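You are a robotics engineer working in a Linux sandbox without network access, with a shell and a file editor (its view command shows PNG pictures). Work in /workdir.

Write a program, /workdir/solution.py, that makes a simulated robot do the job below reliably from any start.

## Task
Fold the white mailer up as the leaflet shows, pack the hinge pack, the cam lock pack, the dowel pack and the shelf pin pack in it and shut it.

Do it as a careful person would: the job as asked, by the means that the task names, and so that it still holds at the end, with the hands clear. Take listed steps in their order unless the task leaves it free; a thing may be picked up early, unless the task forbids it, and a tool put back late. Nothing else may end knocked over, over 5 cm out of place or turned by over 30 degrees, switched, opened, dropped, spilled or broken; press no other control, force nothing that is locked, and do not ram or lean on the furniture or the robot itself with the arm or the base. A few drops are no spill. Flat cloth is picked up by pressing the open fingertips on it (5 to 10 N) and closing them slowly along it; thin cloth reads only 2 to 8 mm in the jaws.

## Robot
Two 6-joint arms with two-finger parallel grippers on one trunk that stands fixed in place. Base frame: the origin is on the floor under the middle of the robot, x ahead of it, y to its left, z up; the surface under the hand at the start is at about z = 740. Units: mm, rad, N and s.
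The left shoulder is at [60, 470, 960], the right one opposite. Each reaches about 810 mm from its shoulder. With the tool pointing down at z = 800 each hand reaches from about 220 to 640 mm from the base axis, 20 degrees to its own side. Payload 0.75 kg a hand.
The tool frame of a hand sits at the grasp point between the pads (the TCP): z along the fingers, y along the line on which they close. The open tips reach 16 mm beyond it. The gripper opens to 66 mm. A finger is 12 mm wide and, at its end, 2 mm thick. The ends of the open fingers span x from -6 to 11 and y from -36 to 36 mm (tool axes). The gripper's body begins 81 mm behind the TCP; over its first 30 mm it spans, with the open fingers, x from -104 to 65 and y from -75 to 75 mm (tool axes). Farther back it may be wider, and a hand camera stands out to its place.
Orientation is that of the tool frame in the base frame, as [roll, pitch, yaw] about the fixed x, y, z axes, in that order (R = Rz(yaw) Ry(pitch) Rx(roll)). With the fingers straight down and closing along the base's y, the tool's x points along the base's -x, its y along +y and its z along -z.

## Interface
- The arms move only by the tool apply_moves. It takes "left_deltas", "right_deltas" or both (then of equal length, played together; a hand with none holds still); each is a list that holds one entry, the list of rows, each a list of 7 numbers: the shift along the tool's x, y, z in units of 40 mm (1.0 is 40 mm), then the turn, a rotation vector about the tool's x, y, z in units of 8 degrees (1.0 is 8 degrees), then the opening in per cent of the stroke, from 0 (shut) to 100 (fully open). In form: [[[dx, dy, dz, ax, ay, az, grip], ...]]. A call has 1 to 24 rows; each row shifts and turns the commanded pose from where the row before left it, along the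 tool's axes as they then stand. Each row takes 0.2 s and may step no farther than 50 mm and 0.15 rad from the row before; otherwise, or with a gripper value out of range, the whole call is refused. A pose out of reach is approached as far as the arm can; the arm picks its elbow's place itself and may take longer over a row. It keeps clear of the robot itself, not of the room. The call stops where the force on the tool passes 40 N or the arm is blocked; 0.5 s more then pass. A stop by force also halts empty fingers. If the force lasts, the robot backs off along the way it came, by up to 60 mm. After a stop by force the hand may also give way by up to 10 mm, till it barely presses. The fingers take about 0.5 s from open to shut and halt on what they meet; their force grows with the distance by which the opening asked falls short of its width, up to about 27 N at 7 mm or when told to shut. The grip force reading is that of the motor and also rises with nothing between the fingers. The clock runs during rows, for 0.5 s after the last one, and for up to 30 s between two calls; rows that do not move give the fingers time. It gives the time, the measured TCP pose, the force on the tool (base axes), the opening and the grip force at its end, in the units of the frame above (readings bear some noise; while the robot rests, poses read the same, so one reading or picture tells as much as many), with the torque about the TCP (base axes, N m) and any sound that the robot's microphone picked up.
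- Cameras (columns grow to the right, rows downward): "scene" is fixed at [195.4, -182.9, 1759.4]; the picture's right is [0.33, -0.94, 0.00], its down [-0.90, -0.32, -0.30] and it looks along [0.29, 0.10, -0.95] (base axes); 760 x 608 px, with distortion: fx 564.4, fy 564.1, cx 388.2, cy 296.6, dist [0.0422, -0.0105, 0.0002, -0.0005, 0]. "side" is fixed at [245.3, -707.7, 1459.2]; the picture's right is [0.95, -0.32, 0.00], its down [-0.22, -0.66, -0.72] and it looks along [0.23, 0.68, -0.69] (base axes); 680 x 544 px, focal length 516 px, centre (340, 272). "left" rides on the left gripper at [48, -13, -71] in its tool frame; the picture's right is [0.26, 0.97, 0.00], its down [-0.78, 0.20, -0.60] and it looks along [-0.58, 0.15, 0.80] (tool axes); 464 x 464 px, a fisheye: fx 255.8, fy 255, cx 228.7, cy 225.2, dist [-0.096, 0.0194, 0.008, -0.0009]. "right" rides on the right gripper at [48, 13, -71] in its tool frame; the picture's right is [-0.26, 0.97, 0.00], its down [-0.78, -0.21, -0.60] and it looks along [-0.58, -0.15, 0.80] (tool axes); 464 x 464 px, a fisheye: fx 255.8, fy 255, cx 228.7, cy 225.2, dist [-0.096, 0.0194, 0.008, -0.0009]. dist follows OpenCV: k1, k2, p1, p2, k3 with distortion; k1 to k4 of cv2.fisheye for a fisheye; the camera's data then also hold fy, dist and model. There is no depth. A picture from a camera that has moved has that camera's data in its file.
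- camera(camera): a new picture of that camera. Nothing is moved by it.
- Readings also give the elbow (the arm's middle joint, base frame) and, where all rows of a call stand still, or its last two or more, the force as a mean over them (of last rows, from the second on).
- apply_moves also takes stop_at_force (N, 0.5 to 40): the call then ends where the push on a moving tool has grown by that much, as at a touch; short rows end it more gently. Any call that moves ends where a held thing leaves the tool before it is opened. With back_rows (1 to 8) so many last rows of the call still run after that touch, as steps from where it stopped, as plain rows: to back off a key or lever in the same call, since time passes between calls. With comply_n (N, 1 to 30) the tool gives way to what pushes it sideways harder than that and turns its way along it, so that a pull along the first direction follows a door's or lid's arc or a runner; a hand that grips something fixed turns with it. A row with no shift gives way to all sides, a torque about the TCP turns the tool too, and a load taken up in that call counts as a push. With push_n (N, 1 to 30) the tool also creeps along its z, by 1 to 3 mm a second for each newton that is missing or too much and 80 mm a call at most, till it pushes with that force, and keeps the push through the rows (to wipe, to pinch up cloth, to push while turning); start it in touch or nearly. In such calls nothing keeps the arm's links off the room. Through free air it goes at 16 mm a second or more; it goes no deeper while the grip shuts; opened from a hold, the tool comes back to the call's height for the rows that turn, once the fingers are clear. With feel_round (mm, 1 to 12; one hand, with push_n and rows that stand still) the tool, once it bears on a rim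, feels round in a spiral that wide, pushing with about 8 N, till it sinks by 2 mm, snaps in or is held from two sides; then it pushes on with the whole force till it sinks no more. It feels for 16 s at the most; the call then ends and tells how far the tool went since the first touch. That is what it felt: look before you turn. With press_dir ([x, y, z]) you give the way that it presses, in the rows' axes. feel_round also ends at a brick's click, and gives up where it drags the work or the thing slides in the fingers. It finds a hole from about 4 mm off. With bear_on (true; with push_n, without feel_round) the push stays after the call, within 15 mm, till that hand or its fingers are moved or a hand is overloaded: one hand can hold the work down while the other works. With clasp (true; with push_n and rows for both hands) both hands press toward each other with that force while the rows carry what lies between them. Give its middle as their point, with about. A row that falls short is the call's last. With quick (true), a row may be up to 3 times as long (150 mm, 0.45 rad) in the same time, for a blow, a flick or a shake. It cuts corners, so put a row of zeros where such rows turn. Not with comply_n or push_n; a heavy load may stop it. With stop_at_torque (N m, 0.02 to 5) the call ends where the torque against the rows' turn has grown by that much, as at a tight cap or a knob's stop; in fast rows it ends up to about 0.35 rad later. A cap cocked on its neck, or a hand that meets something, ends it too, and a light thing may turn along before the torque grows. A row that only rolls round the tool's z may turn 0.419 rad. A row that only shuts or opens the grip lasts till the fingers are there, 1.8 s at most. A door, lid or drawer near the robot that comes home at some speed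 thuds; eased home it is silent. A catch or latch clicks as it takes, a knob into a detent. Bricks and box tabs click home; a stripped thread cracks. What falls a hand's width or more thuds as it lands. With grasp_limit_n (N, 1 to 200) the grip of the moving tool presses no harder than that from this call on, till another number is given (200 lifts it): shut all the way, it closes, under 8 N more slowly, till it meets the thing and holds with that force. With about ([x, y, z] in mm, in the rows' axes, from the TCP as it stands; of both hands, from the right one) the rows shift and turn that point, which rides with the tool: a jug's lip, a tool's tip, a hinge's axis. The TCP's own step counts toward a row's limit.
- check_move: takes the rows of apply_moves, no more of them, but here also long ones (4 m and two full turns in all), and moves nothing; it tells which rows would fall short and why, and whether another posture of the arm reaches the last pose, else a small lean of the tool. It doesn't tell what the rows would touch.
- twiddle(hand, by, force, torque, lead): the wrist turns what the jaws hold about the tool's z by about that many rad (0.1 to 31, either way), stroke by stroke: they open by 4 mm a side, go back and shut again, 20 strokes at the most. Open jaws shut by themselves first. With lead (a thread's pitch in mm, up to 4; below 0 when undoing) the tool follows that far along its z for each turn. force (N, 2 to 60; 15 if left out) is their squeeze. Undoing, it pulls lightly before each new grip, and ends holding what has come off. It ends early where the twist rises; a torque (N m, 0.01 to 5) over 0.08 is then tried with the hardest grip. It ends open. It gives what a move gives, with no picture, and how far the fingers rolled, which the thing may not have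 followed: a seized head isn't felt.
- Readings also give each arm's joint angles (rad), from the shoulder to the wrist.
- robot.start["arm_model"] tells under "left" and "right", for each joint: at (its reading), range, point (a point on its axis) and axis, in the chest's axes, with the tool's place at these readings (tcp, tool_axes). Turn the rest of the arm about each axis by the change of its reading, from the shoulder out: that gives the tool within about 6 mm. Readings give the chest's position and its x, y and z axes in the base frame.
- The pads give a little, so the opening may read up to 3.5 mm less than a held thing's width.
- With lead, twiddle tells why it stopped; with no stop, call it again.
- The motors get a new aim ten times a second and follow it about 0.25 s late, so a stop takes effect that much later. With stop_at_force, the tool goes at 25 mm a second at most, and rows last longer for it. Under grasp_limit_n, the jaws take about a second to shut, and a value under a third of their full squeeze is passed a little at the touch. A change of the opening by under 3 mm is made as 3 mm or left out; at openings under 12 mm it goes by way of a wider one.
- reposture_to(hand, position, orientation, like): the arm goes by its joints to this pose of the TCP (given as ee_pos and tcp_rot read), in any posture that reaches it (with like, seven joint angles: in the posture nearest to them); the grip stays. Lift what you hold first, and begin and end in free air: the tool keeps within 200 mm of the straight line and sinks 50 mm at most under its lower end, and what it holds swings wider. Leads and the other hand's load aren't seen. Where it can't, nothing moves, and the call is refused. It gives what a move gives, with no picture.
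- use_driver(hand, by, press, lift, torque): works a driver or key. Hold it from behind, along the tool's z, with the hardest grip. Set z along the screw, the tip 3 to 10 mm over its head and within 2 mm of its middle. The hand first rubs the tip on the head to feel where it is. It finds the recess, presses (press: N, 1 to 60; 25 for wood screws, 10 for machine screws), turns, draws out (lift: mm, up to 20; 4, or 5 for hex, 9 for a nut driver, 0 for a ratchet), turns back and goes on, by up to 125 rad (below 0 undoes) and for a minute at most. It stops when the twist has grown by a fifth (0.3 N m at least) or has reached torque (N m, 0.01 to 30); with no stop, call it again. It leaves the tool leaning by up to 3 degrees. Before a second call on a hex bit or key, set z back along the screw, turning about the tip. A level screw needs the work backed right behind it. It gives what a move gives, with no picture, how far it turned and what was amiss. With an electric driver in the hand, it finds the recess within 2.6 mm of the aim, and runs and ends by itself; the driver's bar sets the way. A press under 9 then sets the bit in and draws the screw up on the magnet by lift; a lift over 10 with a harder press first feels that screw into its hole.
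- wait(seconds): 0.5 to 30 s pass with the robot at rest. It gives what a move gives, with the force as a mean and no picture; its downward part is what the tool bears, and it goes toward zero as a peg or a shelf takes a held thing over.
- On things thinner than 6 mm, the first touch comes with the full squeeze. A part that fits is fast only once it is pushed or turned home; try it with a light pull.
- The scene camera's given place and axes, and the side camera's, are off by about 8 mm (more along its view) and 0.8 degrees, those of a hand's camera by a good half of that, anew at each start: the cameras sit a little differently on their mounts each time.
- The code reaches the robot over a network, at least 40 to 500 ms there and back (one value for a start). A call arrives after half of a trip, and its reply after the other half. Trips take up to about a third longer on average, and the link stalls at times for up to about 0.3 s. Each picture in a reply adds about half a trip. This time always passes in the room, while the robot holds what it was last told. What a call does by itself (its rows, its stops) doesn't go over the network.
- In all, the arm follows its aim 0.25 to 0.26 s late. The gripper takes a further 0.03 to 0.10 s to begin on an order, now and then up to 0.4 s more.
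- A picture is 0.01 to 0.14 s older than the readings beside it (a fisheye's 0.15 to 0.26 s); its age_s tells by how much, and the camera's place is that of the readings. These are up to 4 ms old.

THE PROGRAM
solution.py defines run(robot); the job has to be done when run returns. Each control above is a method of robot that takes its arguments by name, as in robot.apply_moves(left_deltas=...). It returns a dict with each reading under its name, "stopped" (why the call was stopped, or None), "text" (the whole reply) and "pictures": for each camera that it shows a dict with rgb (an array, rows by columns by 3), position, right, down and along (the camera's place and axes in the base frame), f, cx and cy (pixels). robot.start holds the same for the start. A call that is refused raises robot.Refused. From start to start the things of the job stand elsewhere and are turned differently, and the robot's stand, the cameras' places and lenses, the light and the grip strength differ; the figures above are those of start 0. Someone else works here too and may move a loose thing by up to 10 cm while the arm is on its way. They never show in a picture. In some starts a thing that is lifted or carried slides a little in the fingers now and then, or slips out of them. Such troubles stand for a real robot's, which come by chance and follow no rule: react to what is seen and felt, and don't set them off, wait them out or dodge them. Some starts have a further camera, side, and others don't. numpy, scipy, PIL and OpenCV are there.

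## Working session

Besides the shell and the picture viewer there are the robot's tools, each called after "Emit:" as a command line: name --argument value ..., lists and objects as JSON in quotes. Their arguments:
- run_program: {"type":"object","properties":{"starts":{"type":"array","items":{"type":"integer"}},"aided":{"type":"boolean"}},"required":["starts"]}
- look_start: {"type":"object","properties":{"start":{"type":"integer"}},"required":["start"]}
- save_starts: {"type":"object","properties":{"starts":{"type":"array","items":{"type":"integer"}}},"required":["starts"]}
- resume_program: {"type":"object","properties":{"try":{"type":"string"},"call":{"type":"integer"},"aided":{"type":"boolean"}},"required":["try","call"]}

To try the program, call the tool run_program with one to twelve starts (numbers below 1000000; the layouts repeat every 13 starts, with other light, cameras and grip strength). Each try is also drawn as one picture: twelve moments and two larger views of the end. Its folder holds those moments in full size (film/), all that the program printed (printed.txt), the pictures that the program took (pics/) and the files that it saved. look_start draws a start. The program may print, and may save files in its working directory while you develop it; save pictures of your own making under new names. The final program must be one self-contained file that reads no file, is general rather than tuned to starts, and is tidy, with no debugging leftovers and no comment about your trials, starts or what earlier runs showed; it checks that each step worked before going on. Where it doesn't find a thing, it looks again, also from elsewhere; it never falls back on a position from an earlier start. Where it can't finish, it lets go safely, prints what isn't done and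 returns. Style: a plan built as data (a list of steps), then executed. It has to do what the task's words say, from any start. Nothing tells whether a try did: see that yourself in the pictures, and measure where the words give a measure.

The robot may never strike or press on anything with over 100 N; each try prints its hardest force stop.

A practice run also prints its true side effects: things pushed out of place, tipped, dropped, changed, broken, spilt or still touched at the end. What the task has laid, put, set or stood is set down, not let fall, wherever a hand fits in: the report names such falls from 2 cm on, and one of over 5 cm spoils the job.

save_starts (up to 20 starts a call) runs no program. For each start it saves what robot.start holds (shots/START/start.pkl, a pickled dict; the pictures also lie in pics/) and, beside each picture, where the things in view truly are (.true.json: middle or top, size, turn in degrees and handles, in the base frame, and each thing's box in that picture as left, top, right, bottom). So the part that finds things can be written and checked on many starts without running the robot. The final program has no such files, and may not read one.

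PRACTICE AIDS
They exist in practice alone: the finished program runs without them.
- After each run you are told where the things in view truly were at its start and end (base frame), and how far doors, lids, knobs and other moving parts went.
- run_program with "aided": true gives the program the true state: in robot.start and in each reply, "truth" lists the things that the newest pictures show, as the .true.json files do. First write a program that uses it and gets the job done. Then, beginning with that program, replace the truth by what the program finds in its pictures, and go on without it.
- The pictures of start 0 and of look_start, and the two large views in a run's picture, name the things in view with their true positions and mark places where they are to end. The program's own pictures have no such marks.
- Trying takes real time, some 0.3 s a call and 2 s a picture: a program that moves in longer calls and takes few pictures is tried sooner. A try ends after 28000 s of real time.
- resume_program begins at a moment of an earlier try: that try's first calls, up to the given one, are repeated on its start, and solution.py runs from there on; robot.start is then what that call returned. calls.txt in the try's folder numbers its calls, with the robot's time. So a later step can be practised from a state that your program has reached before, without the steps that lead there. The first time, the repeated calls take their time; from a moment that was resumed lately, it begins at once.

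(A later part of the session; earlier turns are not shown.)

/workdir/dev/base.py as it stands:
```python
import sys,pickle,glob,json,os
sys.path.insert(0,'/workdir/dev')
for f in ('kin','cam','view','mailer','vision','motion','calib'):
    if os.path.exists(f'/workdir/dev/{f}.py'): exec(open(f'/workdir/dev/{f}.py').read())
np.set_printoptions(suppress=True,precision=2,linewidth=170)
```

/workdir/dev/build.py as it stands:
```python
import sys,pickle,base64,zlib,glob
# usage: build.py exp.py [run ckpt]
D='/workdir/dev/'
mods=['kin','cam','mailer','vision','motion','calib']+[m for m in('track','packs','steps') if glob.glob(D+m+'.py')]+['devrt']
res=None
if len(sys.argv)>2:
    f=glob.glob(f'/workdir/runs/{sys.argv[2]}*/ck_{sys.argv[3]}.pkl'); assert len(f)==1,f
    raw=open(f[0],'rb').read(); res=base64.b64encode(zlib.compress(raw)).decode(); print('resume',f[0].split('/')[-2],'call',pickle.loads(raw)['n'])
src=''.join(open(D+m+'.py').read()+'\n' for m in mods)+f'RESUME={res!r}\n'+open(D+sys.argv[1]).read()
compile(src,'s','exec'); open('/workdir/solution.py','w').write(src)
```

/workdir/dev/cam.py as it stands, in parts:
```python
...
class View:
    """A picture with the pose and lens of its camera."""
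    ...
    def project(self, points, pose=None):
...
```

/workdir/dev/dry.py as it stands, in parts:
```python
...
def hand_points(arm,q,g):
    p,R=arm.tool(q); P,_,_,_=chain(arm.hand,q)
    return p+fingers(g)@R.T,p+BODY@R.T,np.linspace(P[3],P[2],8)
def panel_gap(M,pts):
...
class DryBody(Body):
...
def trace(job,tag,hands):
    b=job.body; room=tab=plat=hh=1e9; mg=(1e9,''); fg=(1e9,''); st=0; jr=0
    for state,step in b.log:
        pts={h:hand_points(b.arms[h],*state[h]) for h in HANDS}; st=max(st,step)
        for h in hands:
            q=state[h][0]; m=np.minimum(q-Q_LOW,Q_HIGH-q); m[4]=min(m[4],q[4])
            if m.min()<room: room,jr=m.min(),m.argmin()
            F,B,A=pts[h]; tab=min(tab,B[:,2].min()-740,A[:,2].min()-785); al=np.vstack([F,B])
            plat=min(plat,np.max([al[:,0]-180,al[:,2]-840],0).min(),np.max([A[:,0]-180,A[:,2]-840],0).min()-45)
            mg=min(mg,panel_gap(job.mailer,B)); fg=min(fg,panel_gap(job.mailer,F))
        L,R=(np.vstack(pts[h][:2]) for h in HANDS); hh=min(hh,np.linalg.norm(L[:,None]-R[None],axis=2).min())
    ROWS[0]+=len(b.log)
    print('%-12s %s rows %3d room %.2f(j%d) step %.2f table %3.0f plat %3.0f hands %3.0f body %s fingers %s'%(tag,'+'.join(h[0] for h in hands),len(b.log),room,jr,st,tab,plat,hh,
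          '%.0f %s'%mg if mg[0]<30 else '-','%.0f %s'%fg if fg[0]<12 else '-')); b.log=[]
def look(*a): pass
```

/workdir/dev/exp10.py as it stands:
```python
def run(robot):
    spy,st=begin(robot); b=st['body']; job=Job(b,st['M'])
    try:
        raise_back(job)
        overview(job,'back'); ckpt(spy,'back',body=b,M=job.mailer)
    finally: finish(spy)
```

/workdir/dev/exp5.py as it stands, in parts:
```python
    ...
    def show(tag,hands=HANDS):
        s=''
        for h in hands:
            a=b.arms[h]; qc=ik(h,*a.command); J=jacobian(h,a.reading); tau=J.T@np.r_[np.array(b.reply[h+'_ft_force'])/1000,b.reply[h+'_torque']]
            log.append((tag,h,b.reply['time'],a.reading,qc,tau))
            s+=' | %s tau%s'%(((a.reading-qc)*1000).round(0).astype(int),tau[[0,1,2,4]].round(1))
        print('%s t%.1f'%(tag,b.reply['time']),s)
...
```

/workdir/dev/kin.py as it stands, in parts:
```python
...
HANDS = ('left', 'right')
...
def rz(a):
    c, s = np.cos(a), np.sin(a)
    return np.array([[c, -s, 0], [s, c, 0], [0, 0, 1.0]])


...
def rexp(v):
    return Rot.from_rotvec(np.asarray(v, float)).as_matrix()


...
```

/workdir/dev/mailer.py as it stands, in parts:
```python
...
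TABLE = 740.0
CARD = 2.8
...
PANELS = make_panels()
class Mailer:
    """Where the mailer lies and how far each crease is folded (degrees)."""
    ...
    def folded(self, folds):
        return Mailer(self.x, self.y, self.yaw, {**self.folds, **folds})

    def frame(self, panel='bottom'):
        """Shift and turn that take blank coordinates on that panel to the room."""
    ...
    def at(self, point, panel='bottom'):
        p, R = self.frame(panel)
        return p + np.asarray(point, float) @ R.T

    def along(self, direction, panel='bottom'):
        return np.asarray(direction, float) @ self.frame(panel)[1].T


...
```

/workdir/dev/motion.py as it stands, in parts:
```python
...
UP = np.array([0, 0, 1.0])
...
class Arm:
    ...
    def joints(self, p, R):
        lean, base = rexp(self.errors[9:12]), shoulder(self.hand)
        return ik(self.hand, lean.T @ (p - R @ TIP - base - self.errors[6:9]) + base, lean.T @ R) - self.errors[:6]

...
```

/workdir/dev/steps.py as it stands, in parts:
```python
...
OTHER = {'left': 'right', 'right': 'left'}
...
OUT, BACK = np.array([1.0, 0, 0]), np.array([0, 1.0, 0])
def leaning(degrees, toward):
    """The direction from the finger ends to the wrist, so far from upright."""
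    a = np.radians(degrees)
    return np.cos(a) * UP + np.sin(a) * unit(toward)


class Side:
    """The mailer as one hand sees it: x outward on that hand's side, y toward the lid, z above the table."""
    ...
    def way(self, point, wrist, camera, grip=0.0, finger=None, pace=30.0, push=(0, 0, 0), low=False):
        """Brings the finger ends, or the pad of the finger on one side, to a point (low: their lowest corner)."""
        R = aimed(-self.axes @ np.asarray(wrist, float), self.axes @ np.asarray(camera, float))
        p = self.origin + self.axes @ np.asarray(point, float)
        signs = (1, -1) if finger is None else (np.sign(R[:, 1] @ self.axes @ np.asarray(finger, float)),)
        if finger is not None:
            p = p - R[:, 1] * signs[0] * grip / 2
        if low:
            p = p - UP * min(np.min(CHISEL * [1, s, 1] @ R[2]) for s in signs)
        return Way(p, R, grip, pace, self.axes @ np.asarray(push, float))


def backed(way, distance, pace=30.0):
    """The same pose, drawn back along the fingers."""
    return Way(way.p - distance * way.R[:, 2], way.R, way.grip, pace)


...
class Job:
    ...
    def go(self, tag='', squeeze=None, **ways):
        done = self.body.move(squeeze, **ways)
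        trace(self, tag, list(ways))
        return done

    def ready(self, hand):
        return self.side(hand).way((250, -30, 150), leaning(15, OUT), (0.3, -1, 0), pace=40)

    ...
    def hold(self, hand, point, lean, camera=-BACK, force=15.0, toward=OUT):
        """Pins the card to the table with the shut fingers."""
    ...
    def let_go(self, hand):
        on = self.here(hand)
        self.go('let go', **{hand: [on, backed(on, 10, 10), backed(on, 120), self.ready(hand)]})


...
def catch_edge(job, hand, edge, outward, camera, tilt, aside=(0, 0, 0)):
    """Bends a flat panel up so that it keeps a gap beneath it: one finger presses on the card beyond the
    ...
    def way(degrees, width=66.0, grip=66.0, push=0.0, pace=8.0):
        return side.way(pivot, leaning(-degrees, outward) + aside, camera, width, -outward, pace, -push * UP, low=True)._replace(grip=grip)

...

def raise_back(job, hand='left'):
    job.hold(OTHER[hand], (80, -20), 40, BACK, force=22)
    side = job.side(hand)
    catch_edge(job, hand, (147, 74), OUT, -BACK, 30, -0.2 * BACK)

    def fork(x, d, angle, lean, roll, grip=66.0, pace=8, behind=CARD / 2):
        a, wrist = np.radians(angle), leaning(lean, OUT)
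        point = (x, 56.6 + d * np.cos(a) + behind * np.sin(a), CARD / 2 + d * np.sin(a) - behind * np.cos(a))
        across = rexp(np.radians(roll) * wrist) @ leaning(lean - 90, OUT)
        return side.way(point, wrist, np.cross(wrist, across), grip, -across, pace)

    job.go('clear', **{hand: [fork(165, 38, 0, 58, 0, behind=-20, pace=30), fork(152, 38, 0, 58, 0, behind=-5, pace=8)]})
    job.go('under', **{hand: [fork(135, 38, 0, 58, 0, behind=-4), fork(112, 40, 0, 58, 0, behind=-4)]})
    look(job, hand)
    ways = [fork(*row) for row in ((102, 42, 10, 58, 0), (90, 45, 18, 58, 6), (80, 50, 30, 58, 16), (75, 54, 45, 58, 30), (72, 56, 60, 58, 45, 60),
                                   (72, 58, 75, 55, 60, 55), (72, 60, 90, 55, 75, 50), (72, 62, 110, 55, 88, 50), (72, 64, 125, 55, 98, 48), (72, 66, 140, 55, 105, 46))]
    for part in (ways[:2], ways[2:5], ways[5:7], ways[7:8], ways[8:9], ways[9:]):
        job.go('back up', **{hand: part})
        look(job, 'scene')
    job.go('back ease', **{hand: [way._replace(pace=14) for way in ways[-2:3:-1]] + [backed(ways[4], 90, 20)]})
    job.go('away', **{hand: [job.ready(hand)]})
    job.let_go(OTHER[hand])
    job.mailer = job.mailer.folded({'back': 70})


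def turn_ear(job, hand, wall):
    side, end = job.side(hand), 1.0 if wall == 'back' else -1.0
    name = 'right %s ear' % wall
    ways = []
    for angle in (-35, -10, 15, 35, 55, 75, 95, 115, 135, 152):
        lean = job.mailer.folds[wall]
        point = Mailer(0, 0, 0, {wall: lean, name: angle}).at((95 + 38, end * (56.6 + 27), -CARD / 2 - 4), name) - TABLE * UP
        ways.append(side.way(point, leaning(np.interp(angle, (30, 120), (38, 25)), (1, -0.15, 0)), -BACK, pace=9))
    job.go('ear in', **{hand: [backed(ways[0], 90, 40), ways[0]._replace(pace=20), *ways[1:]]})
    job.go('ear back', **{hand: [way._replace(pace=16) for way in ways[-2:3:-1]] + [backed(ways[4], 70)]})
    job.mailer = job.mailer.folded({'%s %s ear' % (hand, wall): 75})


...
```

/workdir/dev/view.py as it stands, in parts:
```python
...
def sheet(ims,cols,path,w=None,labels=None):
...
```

View /workdir/tmp/s.png

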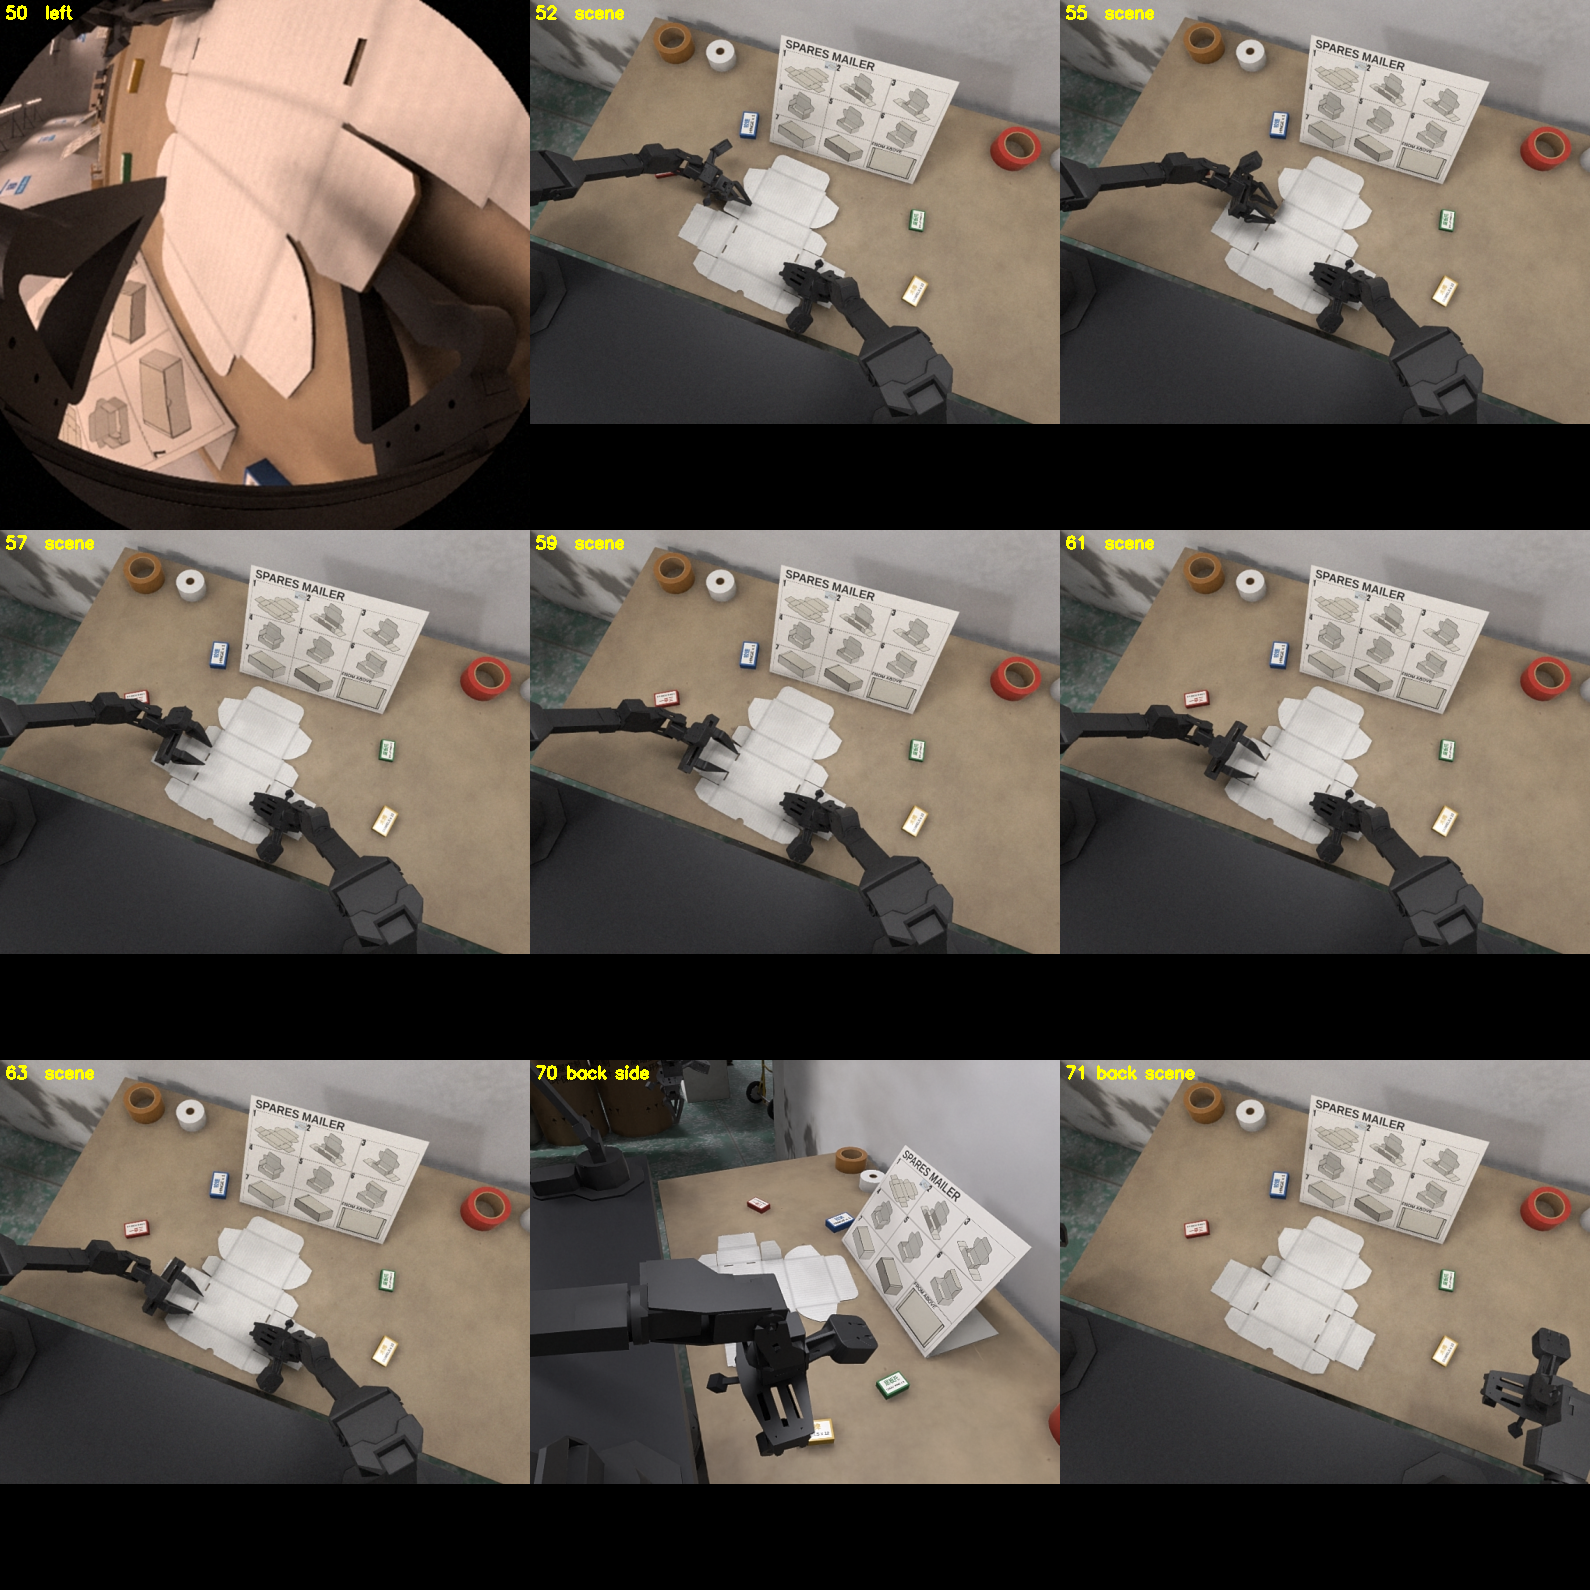

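```bash
cd /workdir/dev && python3 - <<'E'
s=open('steps.py').read()
s=s.replace('''def backed(way''','''    def on(self, panel, folds, point, wrist, camera, grip=0.0, finger=None, pace=30.0, push=(0, 0, 0)):
        """The same, with all given on the flat blank and carried along by a panel of this side."""
        shape = Mailer(0, 0, 0, folds)
        wrist, camera, push = shape.along([wrist, camera, push], panel)
        return self.way(shape.at(point, panel) - TABLE * UP, wrist, camera, grip,
                        None if finger is None else shape.along(finger, panel), pace, push)


def backed(way''',1).replace('''push, float))


    def on(''','''push, float))

    def on(''')
a=s.index('def raise_back'); b=s.index('def turn_ear(')
s=s[:a]+'''def raise_back(job, hand='left'):
    job.hold(OTHER[hand], (80, -20), 40, BACK, force=22)
    side = job.side(hand)
    catch_edge(job, hand, (147, 74), OUT, -BACK, 30, -0.2 * BACK)

    def spatula(x, z, pace):
        return side.way((x, 88, z), leaning(49, OUT), -BACK, 26.0, -UP, pace)

    def grip(angle, gap=6.0, pace=8.0):
        ear, slant = np.interp(angle, (10, 40, 70), (42, 22, 5)), np.radians(np.interp(angle, (15, 60, 100, 128), (0, 25, 33, 42)))
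        return side.on('right back ear', {'back': angle, 'right back ear': ear}, (108, 88, 0), (np.cos(slant), np.sin(slant), 0), -BACK, gap, pace=pace)

    job.go('under', **{hand: [spatula(165, 30, 30), spatula(153, 6, 8), spatula(135, 6, 5), spatula(118, 9, 5), grip(0, 12, 4), grip(0)]})
    look(job, hand)
    for part in ((5, 15, 30), (45, 60), (75, 90), (105,), (115,), (128,)):
        job.go('back up', **{hand: [grip(a) for a in part]})
        look(job, 'scene')
    job.go('back ease', **{hand: [grip(a, pace=14) for a in (110, 90, 75)] + [grip(65, 25), backed(grip(65, 25), 90, 20)]})
    job.go('away', **{hand: [job.ready(hand)]})
    job.let_go(OTHER[hand])
    job.mailer = job.mailer.folded({'back': 62})


'''+s[b:]
open('steps.py','w').write(s)
s=open('dry.py').read()
s=s.replace("mg=min(mg,panel_gap(job.mailer,B)); fg=min(fg,panel_gap(job.mailer,F))","mg=min(mg,panel_gap(job.mailer,B)); fg=min(fg,panel_gap(job.mailer,F))")
open('dry.py','w').write(s)
E
cat > ../tmp/d1.py <<'E'
exec(open('/workdir/dev/dry.py').read())
job=Job(DryBody(),Mailer(343,0,np.radians(-95)))
job.body.reply=dict(left_torque=np.zeros(3),right_torque=np.zeros(3),left_opening=60,right_opening=60)
job.go('rdy',**{h:[job.ready(h)] for h in HANDS})
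raise_back(job)
E
cd ..; python3 tmp/d1.py
```

```text
rdy          l+r rows   7 room 0.82(j2) step 0.11 table 212 plat  94 hands 390 body - fingers -
hold         r rows  32 room 0.36(j5) step 0.13 table  29 plat  19 hands 310 body - fingers -
over         l rows  12 room 0.49(j1) step 0.15 table  64 plat 108 hands 129 body - fingers -
shut         l rows   5 room 0.48(j1) step 0.01 table  64 plat 123 hands 127 body - fingers -
tilt         l rows  22 room 0.18(j1) step 0.04 table  59 plat 108 hands  85 body - fingers -
open         l rows  11 room 0.19(j1) step 0.09 table  60 plat 109 hands  88 body - fingers -
under        l rows  30 room 0.41(j1) step 0.14 table  18 plat 141 hands 137 body - fingers -
back up      l rows  31 room 0.42(j1) step 0.03 table  -1 plat 130 hands 204 body - fingers -
back up      l rows  23 room 0.38(j1) step 0.02 table  -1 plat 128 hands 204 body - fingers -
back up      l rows  24 room 0.38(j1) step 0.03 table   4 plat 126 hands 197 body - fingers -
back up      l rows  16 room 0.09(j5) step 0.03 table  14 plat 112 hands 194 body - fingers -
back up      l rows 201 room 0.09(j5) step 0.03 table -11 plat  75 hands 192 body - fingers -
back up      l rows  16 room 0.11(j5) step 0.03 table   7 plat  68 hands 189 body - fingers -
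   UNREACHABLE left [397. 104. 771.] [ 0.57  0.65  2.08  2.11  0.75 -3.14]
back ease    l rows 140 room -0.08(j5) step 0.06 table -20 plat  54 hands 189 body - fingers -
away         l rows  14 room 0.55(j1) step 0.15 table  56 plat 112 hands 284 body - fingers -
let go       r rows  30 room 0.36(j5) step 0.13 table  29 plat  19 hands 310 body - fingers -
```

```bash
cd /workdir && cat > tmp/o1.py <<'E'
exec(open('/workdir/dev/dry.py').read())
b=DryBody(); arm=b.arms['left']; M=Mailer(340,0,-np.pi/2); side=Side(M,'left')
def gapto(M,pts,names):
    best=1e9
    for n in names:
        p,R=M.frame(n); l=(pts-p)@R; poly=np.array(PANELS[n][3],np.float32)
        for u in l[np.abs(l[:,2])<25]:
            best=min(best,np.hypot(max(0,-cv2.pointPolygonTest(poly,(float(u[0]),float(u[1])),True)),u[2]))
    return best
for cam in (-BACK,BACK):
  for th in (0,15,30,45,60,75,90,105,120,130,140):
    res=[]
    for ear in (0,10,20,30,42):
      if th>80 and ear>10: continue
      for sl in range(-10,61,10):
        for play in (0,-10):
          s=np.radians(sl); w=np.array([np.cos(s),np.sin(s),0]); c=rexp(np.radians(play)*w)@cam
          way=side.on('right back ear',{'back':th,'right back ear':ear},(108,94,0),w,c,6.0)
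          room=arm.room(way.p,way.R); q=arm.joints(way.p,way.R); F,B,A=hand_points(arm,q,6)
          tab=B[:,2].min()-740; g=gapto(M.folded({'back':th}),np.vstack([B,F]),('lid','left wing'))
          res.append((min(tab,g,room*100,25)-0.02*ear+0.1*play,ear,sl,play,tab,g,room,q[5]))
    res.sort(reverse=True)
    print(cam[1],th,'; '.join('e%d s%d p%d tab%.0f g%.0f r%.2f q%.1f'%(r[1],r[2],r[3],r[4],min(r[5],99),r[6],r[7]) for r in res[:3]))
E
python3 tmp/o1.py
```

```text
-1.0 0 e42 s0 p0 tab18 g23 r0.46 q-0.7; e42 s-10 p-10 tab16 g23 r0.43 q-0.8; e42 s-10 p0 tab14 g24 r0.43 q-1.0
-1.0 15 e42 s10 p0 tab26 g23 r0.49 q-0.8; e42 s20 p0 tab31 g22 r0.43 q-0.6; e42 s10 p-10 tab29 g22 r0.49 q-0.6
-1.0 30 e42 s10 p0 tab31 g23 r0.41 q-1.3; e42 s20 p0 tab40 g22 r0.51 q-0.9; e42 s10 p-10 tab30 g22 r0.41 q-1.2
-1.0 45 e42 s10 p0 tab26 g23 r0.42 q-2.0; e42 s20 p0 tab40 g22 r0.34 q-1.5; e42 s10 p-10 tab29 g22 r0.42 q-1.9
-1.0 60 e42 s20 p0 tab31 g22 r0.37 q-2.3; e42 s20 p-10 tab32 g22 r0.37 q-2.1; e30 s20 p-10 tab22 g21 r0.57 q-2.0
-1.0 75 e42 s30 p0 tab36 g19 r0.30 q-2.7; e42 s30 p-10 tab35 g19 r0.30 q-2.5; e30 s30 p0 tab30 g17 r0.44 q-2.4
-1.0 90 e0 s30 p0 tab23 g16 r0.49 q-2.6; e10 s30 p0 tab23 g16 r0.35 q-2.7; e10 s30 p-10 tab20 g16 r0.53 q-2.5
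-1.0 105 e0 s30 p-10 tab17 g15 r0.20 q-2.9; e10 s40 p-10 tab28 g10 r0.12 q-2.9; e0 s40 p0 tab31 g9 r0.16 q-2.9
-1.0 120 e10 s40 p-10 tab10 g10 r0.23 q2.8; e0 s40 p0 tab21 g9 r0.30 q2.8; e10 s40 p0 tab11 g8 r0.28 q2.6
-1.0 130 e0 s40 p0 tab12 g9 r0.33 q2.4; e0 s40 p-10 tab10 g7 r0.33 q2.6; e0 s50 p0 tab24 g1 r0.03 q2.3
-1.0 140 e10 s60 p-10 tab5 g2 r0.43 q2.1; e0 s60 p-10 tab13 g1 r0.37 q2.0; e10 s60 p0 tab1 g0 r0.43 q2.0
1.0 0 e42 s0 p0 tab18 g23 r0.47 q2.5; e42 s-10 p-10 tab16 g23 r0.42 q2.3; e42 s0 p-10 tab15 g23 r0.42 q2.6
1.0 15 e42 s10 p0 tab26 g23 r0.50 q2.3; e42 s20 p0 tab31 g22 r0.44 q2.6; e42 s10 p-10 tab29 g22 r0.50 q2.5
1.0 30 e42 s10 p0 tab29 g23 r0.41 q1.8; e42 s20 p0 tab39 g22 r0.50 q2.2; e42 s10 p-10 tab28 g22 r0.41 q1.9
1.0 45 e42 s20 p0 tab36 g22 r0.34 q1.6; e42 s10 p-10 tab22 g22 r0.43 q1.3; e42 s20 p-10 tab41 g22 r0.34 q1.8
1.0 60 e42 s20 p-10 tab20 g22 r0.38 q1.0; e42 s30 p-10 tab44 g19 r0.23 q1.6; e42 s30 p0 tab38 g17 r0.23 q1.4
1.0 75 e42 s30 p-10 tab19 g19 r0.32 q0.6; e42 s30 p0 tab17 g17 r0.32 q0.5; e30 s30 p-10 tab12 g14 r0.45 q0.9
1.0 90 e10 s40 p0 tab20 g5 r0.47 q0.7; e10 s50 p0 tab45 g2 r0.32 q1.1; e0 s50 p-10 tab44 g3 r0.46 q1.3
1.0 105 e10 s40 p0 tab6 g5 r0.49 q0.0; e10 s50 p0 tab31 g2 r0.22 q0.2; e0 s50 p-10 tab37 g3 r0.25 q0.7
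1.0 120 e10 s50 p0 tab14 g2 r0.08 q-0.6; e0 s50 p-10 tab22 g3 r0.31 q-0.3; e10 s60 p0 tab36 g0 r0.16 q-0.9
1.0 130 e0 s50 p-10 tab11 g3 r0.05 q-0.7; e0 s60 p-10 tab30 g3 r0.22 q-1.0; e10 s60 p0 tab22 g0 r0.33 q-1.1
1.0 140 e0 s60 p-10 tab11 g3 r0.35 q-1.1; e0 s60 p0 tab10 g0 r0.35 q-1.3; e10 s60 p0 tab-1 g0 r0.41 q-1.2
```

```bash
cd /workdir && cat >> dev/dry.py <<'E'
def gaps(M,pts,names):
    out={}
    for n in names:
        best=99; p,R=M.frame(n); l=(pts-p)@R; poly=np.array(PANELS[n][3],float); a=poly; e=np.roll(poly,-1,0)-poly
        u=l[:,None,:2]-a; t=np.clip((u*e).sum(2)/(e*e).sum(1),0,1); d=np.linalg.norm(u-t[...,None]*e,axis=2).min(1)
        cr=e[:,0]*u[...,1]-e[:,1]*u[...,0]
        y0=a[:,1]; y1=y0+e[:,1]; ins=(((y0>l[:,1:2])!=(y1>l[:,1:2]))&(l[:,0:1]<a[:,0]+(l[:,1:2]-y0)*e[:,0]/np.where(e[:,1]==0,1e-9,e[:,1]))).sum(1)%2==1
        out[n]=np.hypot(np.where(ins,0,d),l[:,2]).min()-1.4
    return out
def judge(arm,way,M,names,skip=12):
    q=arm.joints(way.p,way.R); F,B,A=hand_points(arm,q,way.grip); F=F[(F-way.p)@way.R[:,2]<-skip]
    f,b=gaps(M,F,names),gaps(M,B,names); kf,kb=min(f,key=f.get),min(b,key=b.get)
    return dict(room=arm.room(way.p,way.R),q=q,tab=min(B[:,2].min(),F[:,2].min()+8)-740,f=f[kf],kf=kf,b=b[kb],kb=kb)
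def js(j): return 'room %.2f q%s tab %.0f fing %.0f %s body %.0f %s'%(j['room'],j['q'][3:].round(1),j['tab'],j['f'],j['kf'],j['b'],j['kb'])
E
cat > tmp/o1.py <<'E'
exec(open('/workdir/dev/dry.py').read())
b=DryBody(); arm=b.arms['left']; M=Mailer(340,0,-np.pi/2); side=Side(M,'left')
def fork(x, d, angle, lean, roll, grip=66.0, az=0,pace=8, behind=CARD / 2):
        a, wrist = np.radians(angle), leaning(lean, rz(np.radians(az))@OUT)
        point = (x, 56.6 + d * np.cos(a) + behind * np.sin(a), CARD / 2 + d * np.sin(a) - behind * np.cos(a))
        across = rexp(np.radians(roll) * wrist) @ leaning(lean - 90, rz(np.radians(az))@OUT)
        return side.way(point, wrist, np.cross(wrist, across), grip, -across, pace)
N=('lid','left wing','back','left back ear')
for row in ((80, 62, 30, 58, 16), (75, 62, 45, 58, 30), (72, 62, 60, 58, 45, 60),(72, 62, 75, 55, 60, 55), (72, 62, 90, 55, 75, 50), (72, 62, 110, 55, 88, 50), (72, 64, 125, 55, 98, 48), (72, 66, 140, 55, 105, 46)):
    print(row,js(judge(arm,fork(*row),M.folded({'back':row[2],'left back ear':15}),N)))
import itertools
for th in (35,60,90,115,140):
    res=[]
    for lean,roll,az,g in itertools.product((45,55,65,75),range(0,121,15),(-15,0,15,30,45),(40,66)):
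        w=fork(78,62,th,lean,roll,g,az); Mm=M.folded({'back':th,'left back ear':15})
        n=Mm.along((0,0,1),'back'); F=hand_points(arm,arm.joints(w.p,w.R),g)[0]
        s=np.sign(w.R[:,1]@n); pad=F[((F-w.p)@w.R[:,1])*s<0]; pad=pad[(pad-w.p)@w.R[:,2]<-3]
        if ((pad-Mm.at((0,100,0),'back'))@n).max()>0 and min(gaps(Mm,pad,N).values())<3: continue
        j=judge(arm,w,Mm,N,20); res.append((min(j['room']*80,j['tab'],j['f']*4,j['b']),(lean,roll,az,g),js(j)))
    res.sort(reverse=True)
    for r in res[:4]: print(th,'%.0f'%r[0],r[1],r[2])
E
python3 tmp/o1.py
```

```text
(80, 62, 30, 58, 16) room 0.47 q[ 1.5  0.8 -1. ] tab 38 fing -1 left back ear body 34 left back ear
(75, 62, 45, 58, 30) room 0.53 q[ 1.6  0.8 -1.2] tab 51 fing -1 back body 21 left wing
(72, 62, 60, 58, 45, 60) room 0.57 q[ 1.6  0.8 -1.5] tab 59 fing -1 left wing body 10 left wing
(72, 62, 75, 55, 60, 55) room 0.59 q[ 1.6  0.7 -1.8] tab 60 fing -1 lid body 12 left wing
(72, 62, 90, 55, 75, 50) room 0.58 q[ 1.7  0.7 -2.1] tab 57 fing -1 left wing body -1 left wing
(72, 62, 110, 55, 88, 50) room 0.57 q[ 1.8  0.7 -2.4] tab 53 fing 0 left wing body 9 left wing
(72, 64, 125, 55, 98, 48) room 0.37 q[ 1.8  0.7 -2.7] tab 42 fing 2 left wing body 8 left wing
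(72, 66, 140, 55, 105, 46) room 0.16 q[ 1.9  0.7 -2.9] tab 28 fing 0 left wing body 18 left wing
35 9 (75, 30, 30, 66) room 0.16 q[ 1.3  1.5 -1.2] tab 11 fing 2 left wing body 10 left wing
35 0 (75, 30, 30, 40) room 0.11 q[ 1.3  1.5 -1.2] tab 0 fing 2 left wing body 4 left wing
35 -0 (55, 120, 45, 66) room 0.12 q[ 0.9  1.5 -2.7] tab 10 fing 2 left wing body -0 left wing
35 -0 (65, 30, 45, 40) room 0.01 q[ 1.   1.7 -1.1] tab 20 fing -0 lid body 1 left wing
60 17 (75, 45, 30, 66) room 0.26 q[ 1.3  1.5 -1.5] tab 31 fing 6 left wing body 17 left wing
60 14 (75, 60, 30, 40) room 0.21 q[ 1.3  1.5 -1.8] tab 18 fing 5 left wing body 14 left wing
60 14 (75, 60, 30, 66) room 0.26 q[ 1.3  1.5 -1.8] tab 24 fing 5 left wing body 14 left wing
60 13 (65, 45, 30, 40) room 0.30 q[ 1.2  1.3 -1.5] tab 41 fing 4 left wing body 13 left wing
90 28 (75, 60, 30, 66) room 0.34 q[ 1.3  1.4 -1.9] tab 33 fing 9 left wing body 29 left wing
90 26 (75, 75, 30, 66) room 0.33 q[ 1.3  1.4 -2.2] tab 26 fing 11 left back ear body 27 left wing
90 24 (65, 60, 45, 66) room 0.31 q[ 1.1  1.5 -1.8] tab 49 fing 6 left wing body 28 left wing
90 24 (65, 75, 45, 66) room 0.30 q[ 1.   1.5 -2. ] tab 42 fing 14 lid body 27 left wing
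115 34 (65, 90, 30, 66) room 0.44 q[ 1.3  1.2 -2.5] tab 34 fing 12 left back ear body 35 left back ear
115 34 (55, 90, 45, 66) room 0.42 q[ 1.   1.3 -2.3] tab 51 fing 11 left wing body 43 left wing
115 33 (45, 105, 45, 66) room 0.48 q[ 0.8  1.2 -2.5] tab 58 fing 13 lid body 33 left wing
115 32 (55, 105, 45, 66) room 0.40 q[ 1.   1.3 -2.6] tab 40 fing 15 left wing body 42 left wing
140 41 (45, 30, 45, 66) room 0.51 q[ 0.9  1.2 -1.1] tab 56 fing 11 left wing body 42 left wing
140 39 (45, 15, 45, 66) room 0.49 q[ 0.9  1.2 -0.8] tab 57 fing 14 left back ear body 42 left wing
140 39 (45, 105, 45, 66) room 0.49 q[ 0.9  1.2 -2.5] tab 42 fing 10 left wing body 56 left back ear
140 38 (45, 30, 45, 40) room 0.47 q[ 0.9  1.2 -1.1] tab 56 fing 12 left wing body 43 left wing
```

```bash
cd /workdir/dev && python3 - <<'E'
s=open('steps.py').read()
a=s.index('    def grip(angle, gap'); b=s.index('def turn_ear(')
s=s[:a]+'''    def grip(angle, gap=6.0, pace=10.0):
        ear, slant = np.interp(angle, (45, 60, 75, 90), (42, 33, 20, 3)), np.radians(np.interp(angle, (0, 15, 45, 75, 95), (0, 12, 20, 29, 32)))
        return side.on('right back ear', {'back': angle, 'right back ear': ear}, (108, np.interp(angle, (0, 60), (88, 94)), 0),
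                       (np.cos(slant), np.sin(slant), 0), -BACK, gap, pace=pace)

    def fork(angle, behind=CARD / 2, x=76.0, pace=10.0):
        lean, roll, heading = (np.interp(angle, (38, 60, 90, 115, 145), row) for row in ((69, 69, 65, 55, 45), (30, 45, 60, 60, 45), (27, 30, 35, 42, 45)))
        toward = rz(np.radians(heading)) @ OUT
        wrist, across = leaning(lean, toward), leaning(lean - 90, toward)
        across = rexp(np.radians(roll) * wrist) @ across
        return side.way(Mailer(0, 0, 0, {'back': angle}).at((x, 116, -behind), 'back') - TABLE * UP, wrist, np.cross(wrist, across), 66.0, -across, pace)

    job.go('under', **{hand: [spatula(165, 30, 30), spatula(153, 6, 8), spatula(135, 6, 5), spatula(118, 9, 5), grip(0, 12, 4), grip(0)]})
    for part in ((5, 15, 30), (45, 60), (75, 85, 95)):
        job.go('back up', **{hand: [grip(a) for a in part]})
    look(job, 'scene')
    job.go('back ease', **{hand: [grip(a, pace=16) for a in (75, 60, 45)] + [grip(42, 25), backed(grip(42, 25), 70, 20)]})
    look(job, 'scene')
    job.go('behind', **{hand: [backed(fork(38, 6), 80), fork(38, 6, pace=15)]})
    look(job, 'scene')
    for part in ((45, 60), (75, 90), (105, 120), (133, 145)):
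        job.go('back over', **{hand: [fork(a) for a in part]})
        look(job, 'scene')
    job.go('back ease', **{hand: [fork(a, pace=18) for a in (120, 90, 65)] + [fork(62, 6), backed(fork(62, 6), 90, 20)]})
    job.go('away', **{hand: [job.ready(hand)]})
    job.let_go(OTHER[hand])
    job.mailer = job.mailer.folded({'back': 70})


'''+s[b:]
open('steps.py','w').write(s)
E
cd ..; python3 tmp/d1.py | tail -15; cd dev; python3 build.py exp10.py 014 slid
```

```text
tilt         l rows  22 room 0.18(j1) step 0.04 table  59 plat 108 hands  85 body - fingers -
open         l rows  11 room 0.19(j1) step 0.09 table  60 plat 109 hands  88 body - fingers -
under        l rows  30 room 0.41(j1) step 0.14 table  18 plat 141 hands 137 body - fingers -
back up      l rows  15 room 0.42(j1) step 0.04 table  19 plat 137 hands 203 body - fingers -
back up      l rows  25 room 0.52(j1) step 0.04 table  30 plat 126 hands 201 body - fingers -
back up      l rows  24 room 0.44(j5) step 0.04 table  23 plat 120 hands 197 body - fingers -
back ease    l rows  32 room 0.48(j5) step 0.06 table  23 plat 121 hands 195 body - fingers -
behind       l rows  15 room 0.14(j1) step 0.17 table  20 plat 140 hands 170 body - fingers -
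back over    l rows   9 room 0.16(j1) step 0.04 table  23 plat 144 hands 168 body - fingers -
back over    l rows  10 room 0.24(j1) step 0.03 table  42 plat 146 hands 171 body - fingers -
back over    l rows   8 room 0.32(j1) step 0.03 table  48 plat 143 hands 164 body - fingers -
back over    l rows   8 room 0.41(j1) step 0.03 table  60 plat 121 hands 136 body - fingers -
back ease    l rows  21 room 0.22(j1) step 0.05 table  39 plat 125 hands 143 body - fingers -
away         l rows  11 room 0.32(j1) step 0.14 table  84 plat 112 hands 258 body - fingers -
let go       r rows  30 room 0.36(j5) step 0.13 table  29 plat  19 hands 310 body - fingers -
resume 014_start0 call 41
```

Emit:
resume_program --try "014_start0" --call 41 --aided true

```text
start 0: the program ran to its end; ended at 158 s after 33 calls; force stops 0; side effects: none; picture: runs/021_start0/film.png
truly, at the start (base frame, mm): white mailer middle [339.0, -84.0, 741.0], turned -121.0 degrees; hinge pack middle [683.0, 164.0, 751.0], turned 13.0 degrees; white mailer inside top [342.0, -86.0, 743.0], turned -121.0 degrees; cam lock pack middle [479.0, 331.0, 749.0], turned 121.0 degrees; dowel pack middle [385.0, -405.0, 749.0], turned -13.0 degrees; shelf pin pack middle [567.0, -364.0, 748.0], turned 8.0 degrees; white mailer left front ear middle [329.0, 62.0, 741.0], turned to -0.0 degrees (shut 90.0, open 0.0); white mailer left outer wall middle [406.0, 25.0, 741.0], turned to -0.0 degrees (shut 90.0, open 0.0); white mailer left wall top middle [423.0, 53.0, 741.0], turned to 0.0 degrees (shut 90.0, open 0.0); white mailer left inner wall middle [440.0, 81.0, 741.0], turned to 0.0 degrees (shut 90.0, open 0.0); white mailer front wall middle [266.0, -39.0, 741.0], turned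 to 0.0 degrees (shut 90.0, open 0.0); white mailer right back ear middle [348.0, -231.0, 741.0], turned to 0.0 degrees (shut 90.0, open 0.0); white mailer left back ear middle [474.0, -26.0, 741.0], turned to 0.0 degrees (shut 90.0, open 0.0); white mailer right outer wall middle [272.0, -193.0, 741.0], turned to -0.0 degrees (shut 90.0, open 0.0); white mailer right lid wing middle [428.0, -266.0, 741.0], turned to 0.0 degrees (shut 90.0, open 0.0); white mailer back wall middle [412.0, -129.0, 741.0], turned to -0.0 degrees (shut 90.0, open 0.0)
truly, at the end (base frame, mm): white mailer middle [350.0, -4.0, 742.0], turned -99.0 degrees; hinge pack middle [683.0, 164.0, 751.0], turned 13.0 degrees; white mailer inside top [354.0, -5.0, 743.0], turned -99.0 degrees; cam lock pack middle [479.0, 331.0, 749.0], turned 121.0 degrees; dowel pack middle [385.0, -405.0, 749.0], turned -13.0 degrees; shelf pin pack middle [567.0, -364.0, 748.0], turned 8.0 degrees; white mailer left inner wall middle [379.0, 187.0, 742.0], turned to 0.0 degrees (shut 90.0, open 0.0); white mailer right inner wall middle [321.0, -195.0, 743.0], turned to -0.0 degrees (shut 90.0, open 0.0); white mailer left wall top middle [374.0, 155.0, 742.0], turned to 0.1 degrees (shut 90.0, open 0.0); white mailer right wall top middle [326.0, -163.0, 742.0], turned to 0.4 degrees (shut 90.0, open 0.0); white mailer left outer wall middle [369.0, 122.0, 742.0], turned to 0.0 degrees (shut 90.0, open 0.0); white mailer right outer wall middle [331.0, -131.0, 742.0], turned to 0.7 degrees (shut 90.0, open 0.0); white mailer left back ear middle [443.0, 101.0, 764.0], turned to 23.2 degrees (shut 90.0, open 0.0); white mailer left front ear middle [284.0, 127.0, 742.0], turned to 0.1 degrees (shut 90.0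, open 0.0); white mailer right front ear middle [248.0, -110.0, 742.0], turned to 1.3 degrees (shut 90.0, open 0.0); white mailer right back ear middle [412.0, -135.0, 755.0], turned to -1.5 degrees (shut 90.0, open 0.0)
truly, parts that move: white mailer left front ear turns from 90 (shut) to 0 (open) degrees: -0 at the start, -0 to 0.1 on the way, 0.1 at the end; white mailer left outer wall turns from 90 (shut) to 0 (open) degrees: -0 at the start, -0.1 to 0.2 on the way, 0 at the end; white mailer left wall top turns from 90 (shut) to 0 (open) degrees: 0 at the start, 0 to 0.2 on the way, 0.1 at the end; white mailer left inner wall turns from 90 (shut) to 0 (open) degrees: 0 at the start, 0 to 0.1 on the way, 0 at the end; white mailer front wall turns from 90 (shut) to 0 (open) degrees: 0 at the start, 0 to 0.2 on the way, 0.1 at the end; white mailer right back ear turns from 90 (shut) to 0 (open) degrees: 0 at the start, -3.6 to 0.9 on the way, -1.5 at the end; white mailer left back ear turns from 90 (shut) to 0 (open) degrees: 0 at the start, 0 to 45.4 on the way, 23.2 at the end; white mailer right outer wall turns from 90 (shut) to 0 (open) degrees: -0 at the start, -0 to 4.5 on the way, 0.7 at the end
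43 hold | r [ 82.4 -19.7   2. ] e[ 2.4  0.3 -2.1] F[ 1.3 -0.2 25. ] o0  M[343.0, -1.0, 741.0] -95.0 t0 
44 over | l [-119.3   72.9    2. ] e[-1.3 -1.1 -0.7] F[-0.9 -1.  18.9] o66  M[343.0, -1.0, 741.0] -95.0 t0 
45 shut | l [-116.2   72.9    1.4] e[-0.2 -1.1 -1.3] F[-3.4 -2.5 18.1] o60  M[343.0, -1.0, 741.0] -95.0 t0 
46 tilt | l [-110.8   72.8   17.5] e[-0.2 -1.2 -2. ] F[-3.9 -1.6 18.4] o57  M[343.0, -1.0, 741.0] -95.0 t0 lbe=36
47 open | l [-117.8   75.1   62.3] e[ 0.2  1.1 -1.4] F[ 5.9  4.9 -1.4] o66  M[343.0, -1.0, 741.0] -95.0 t0 lbe=12
49 under | l [-107.2   90.8    6.5] e[-2.6  2.8 -3.6] F[-3.3 -2.6  1. ] o7  M[343.0, -1.0, 741.0] -95.0 t0 lbe=32
50 back up | l [-110.    83.2   20. ] e[-5.3  1.1 -6.1] F[ 2.   5.3 -6.6] o6  M[344.0, -1.0, 742.0] -95.0 t0 lbe=45
52 back up | l [-113.    75.3   34.1] e[-7.1  6.1 -3.3] F[ 2.5  3.4 -1.7] o11  M[344.0, -2.0, 745.0] -95.0 t2 lbe=41 rbe=1 rfe=2 row=3
53 back up | l [-116.    59.9   35.5] e[-8.   7.3 -3.1] F[-0.4  7.1 -6. ] o9  M[347.0, -3.0, 749.0] -97.0 t4 lbe=21 rbe=-4 rfe=4 row=4
   [55] ['stopped in row 19 (left hand): the held thing left the tool; the commanded pose is now the measured one']
55 back ease | l [-110.7   75.6   33.2] e[0. 0. 0.] F[ 0.   0.6 -0.8] o4  M[350.0, -5.0, 742.0] -99.0 t1 lbe=41 rbe=-2 rfe=1 row=1
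57 behind | l [-68.7  88.2  70.7] e[ 5.6  0.5 10.8] F[0.2 1.9 2.5] o66  M[350.0, -4.0, 741.0] -99.0 t0 bw=30 lbe=23 lid=-1 rbe=-2 rfe=1 row=1
59 back over | l [-76.6  64.7  84. ] e[ 3.8  1.5 10.1] F[ 3.5  7.9 -4.4] o66  M[350.0, -4.0, 741.0] -99.0 t0 bw=29 lbe=23 rbe=-2 rfe=1 row=1
61 back over | l [-82.7  32.7  86.1] e[ 4.   2.2 10.3] F[ 1.6  6.5 -3.6] o66  M[350.0, -4.0, 741.0] -99.0 t0 lbe=23 rbe=-2 rfe=1 row=1
63 back over | l [-82.8   3.2  76.9] e[4.2 2.8 9.2] F[ 3.   5.5 -4.2] o66  M[350.0, -4.0, 741.0] -99.0 t0 lbe=23 rbe=-2 rfe=1 row=1
65 back over | l [-76.6 -17.7  61.5] e[4.2 1.7 8.4] F[ 3.   5.6 -2.6] o66  M[350.0, -4.0, 741.0] -99.0 t0 lbe=23 rbe=-2 rfe=1 row=1
67 back ease | l [-150.   110.1  116.4] e[ 3.2  2.6 11.4] F[-2.3 -8.6  1.6] o66  M[350.0, -4.0, 741.0] -99.0 t0 bw=29 lbe=23 rbe=-2 rfe=1 row=1
68 away | l [-246.7  -25.9  159. ] e[3.3 4.1 9. ] F[ 1.8  5.7 -0.3] o0  M[350.0, -4.0, 741.0] -99.0 t0 bw=29 rbe=-2 rfe=1 row=1
70 let go | r [243.  -21.4 169.7] e[-7.   8.6 19.7] F[ 0.1 -0.4 -3.1] o0  M[350.0, -4.0, 742.0] -99.0 t0 lbe=23 rbe=-2 rfe=1 row=1
back M[350.0, -4.0, 742.0] -99.0 t0 rbe=-2 row=1
CKPT back 74
```

```bash
cd /workdir; cat > dev/show.py <<'E'
# usage: show.py run [first last] [w] -> tmp/s.png ; fixed cameras are cropped round the mailer
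import sys,glob,pickle
exec(open('/workdir/dev/base.py').read())
P=pickle.load(open(glob.glob(f'/workdir/runs/{sys.argv[1]}*/pics.pkl')[0],'rb'))
a=int(sys.argv[2]) if len(sys.argv)>2 else 0; b=int(sys.argv[3]) if len(sys.argv)>3 else 10**6
P=[p for p in P if a<=p['n']<=b]; w=int(sys.argv[4]) if len(sys.argv)>4 else 400
def crop(p):
    im=p['pic']['rgb']
    if p['cam'] in HANDS: return im
    u,v=View(p['pic']).project(np.array([370,0,800.])); h=130
    return cv2.getRectSubPix(im,(2*h,2*h),(float(u),float(v)))
sheet([crop(p) for p in P],min(len(P),max(1,1600//w)),'/workdir/tmp/s.png',w,['%d %s %s'%(p['n'],p['tag'],p['cam']) for p in P]); print(len(P))
E
python3 dev/show.py 021 0 200 400
```

```text
9
```

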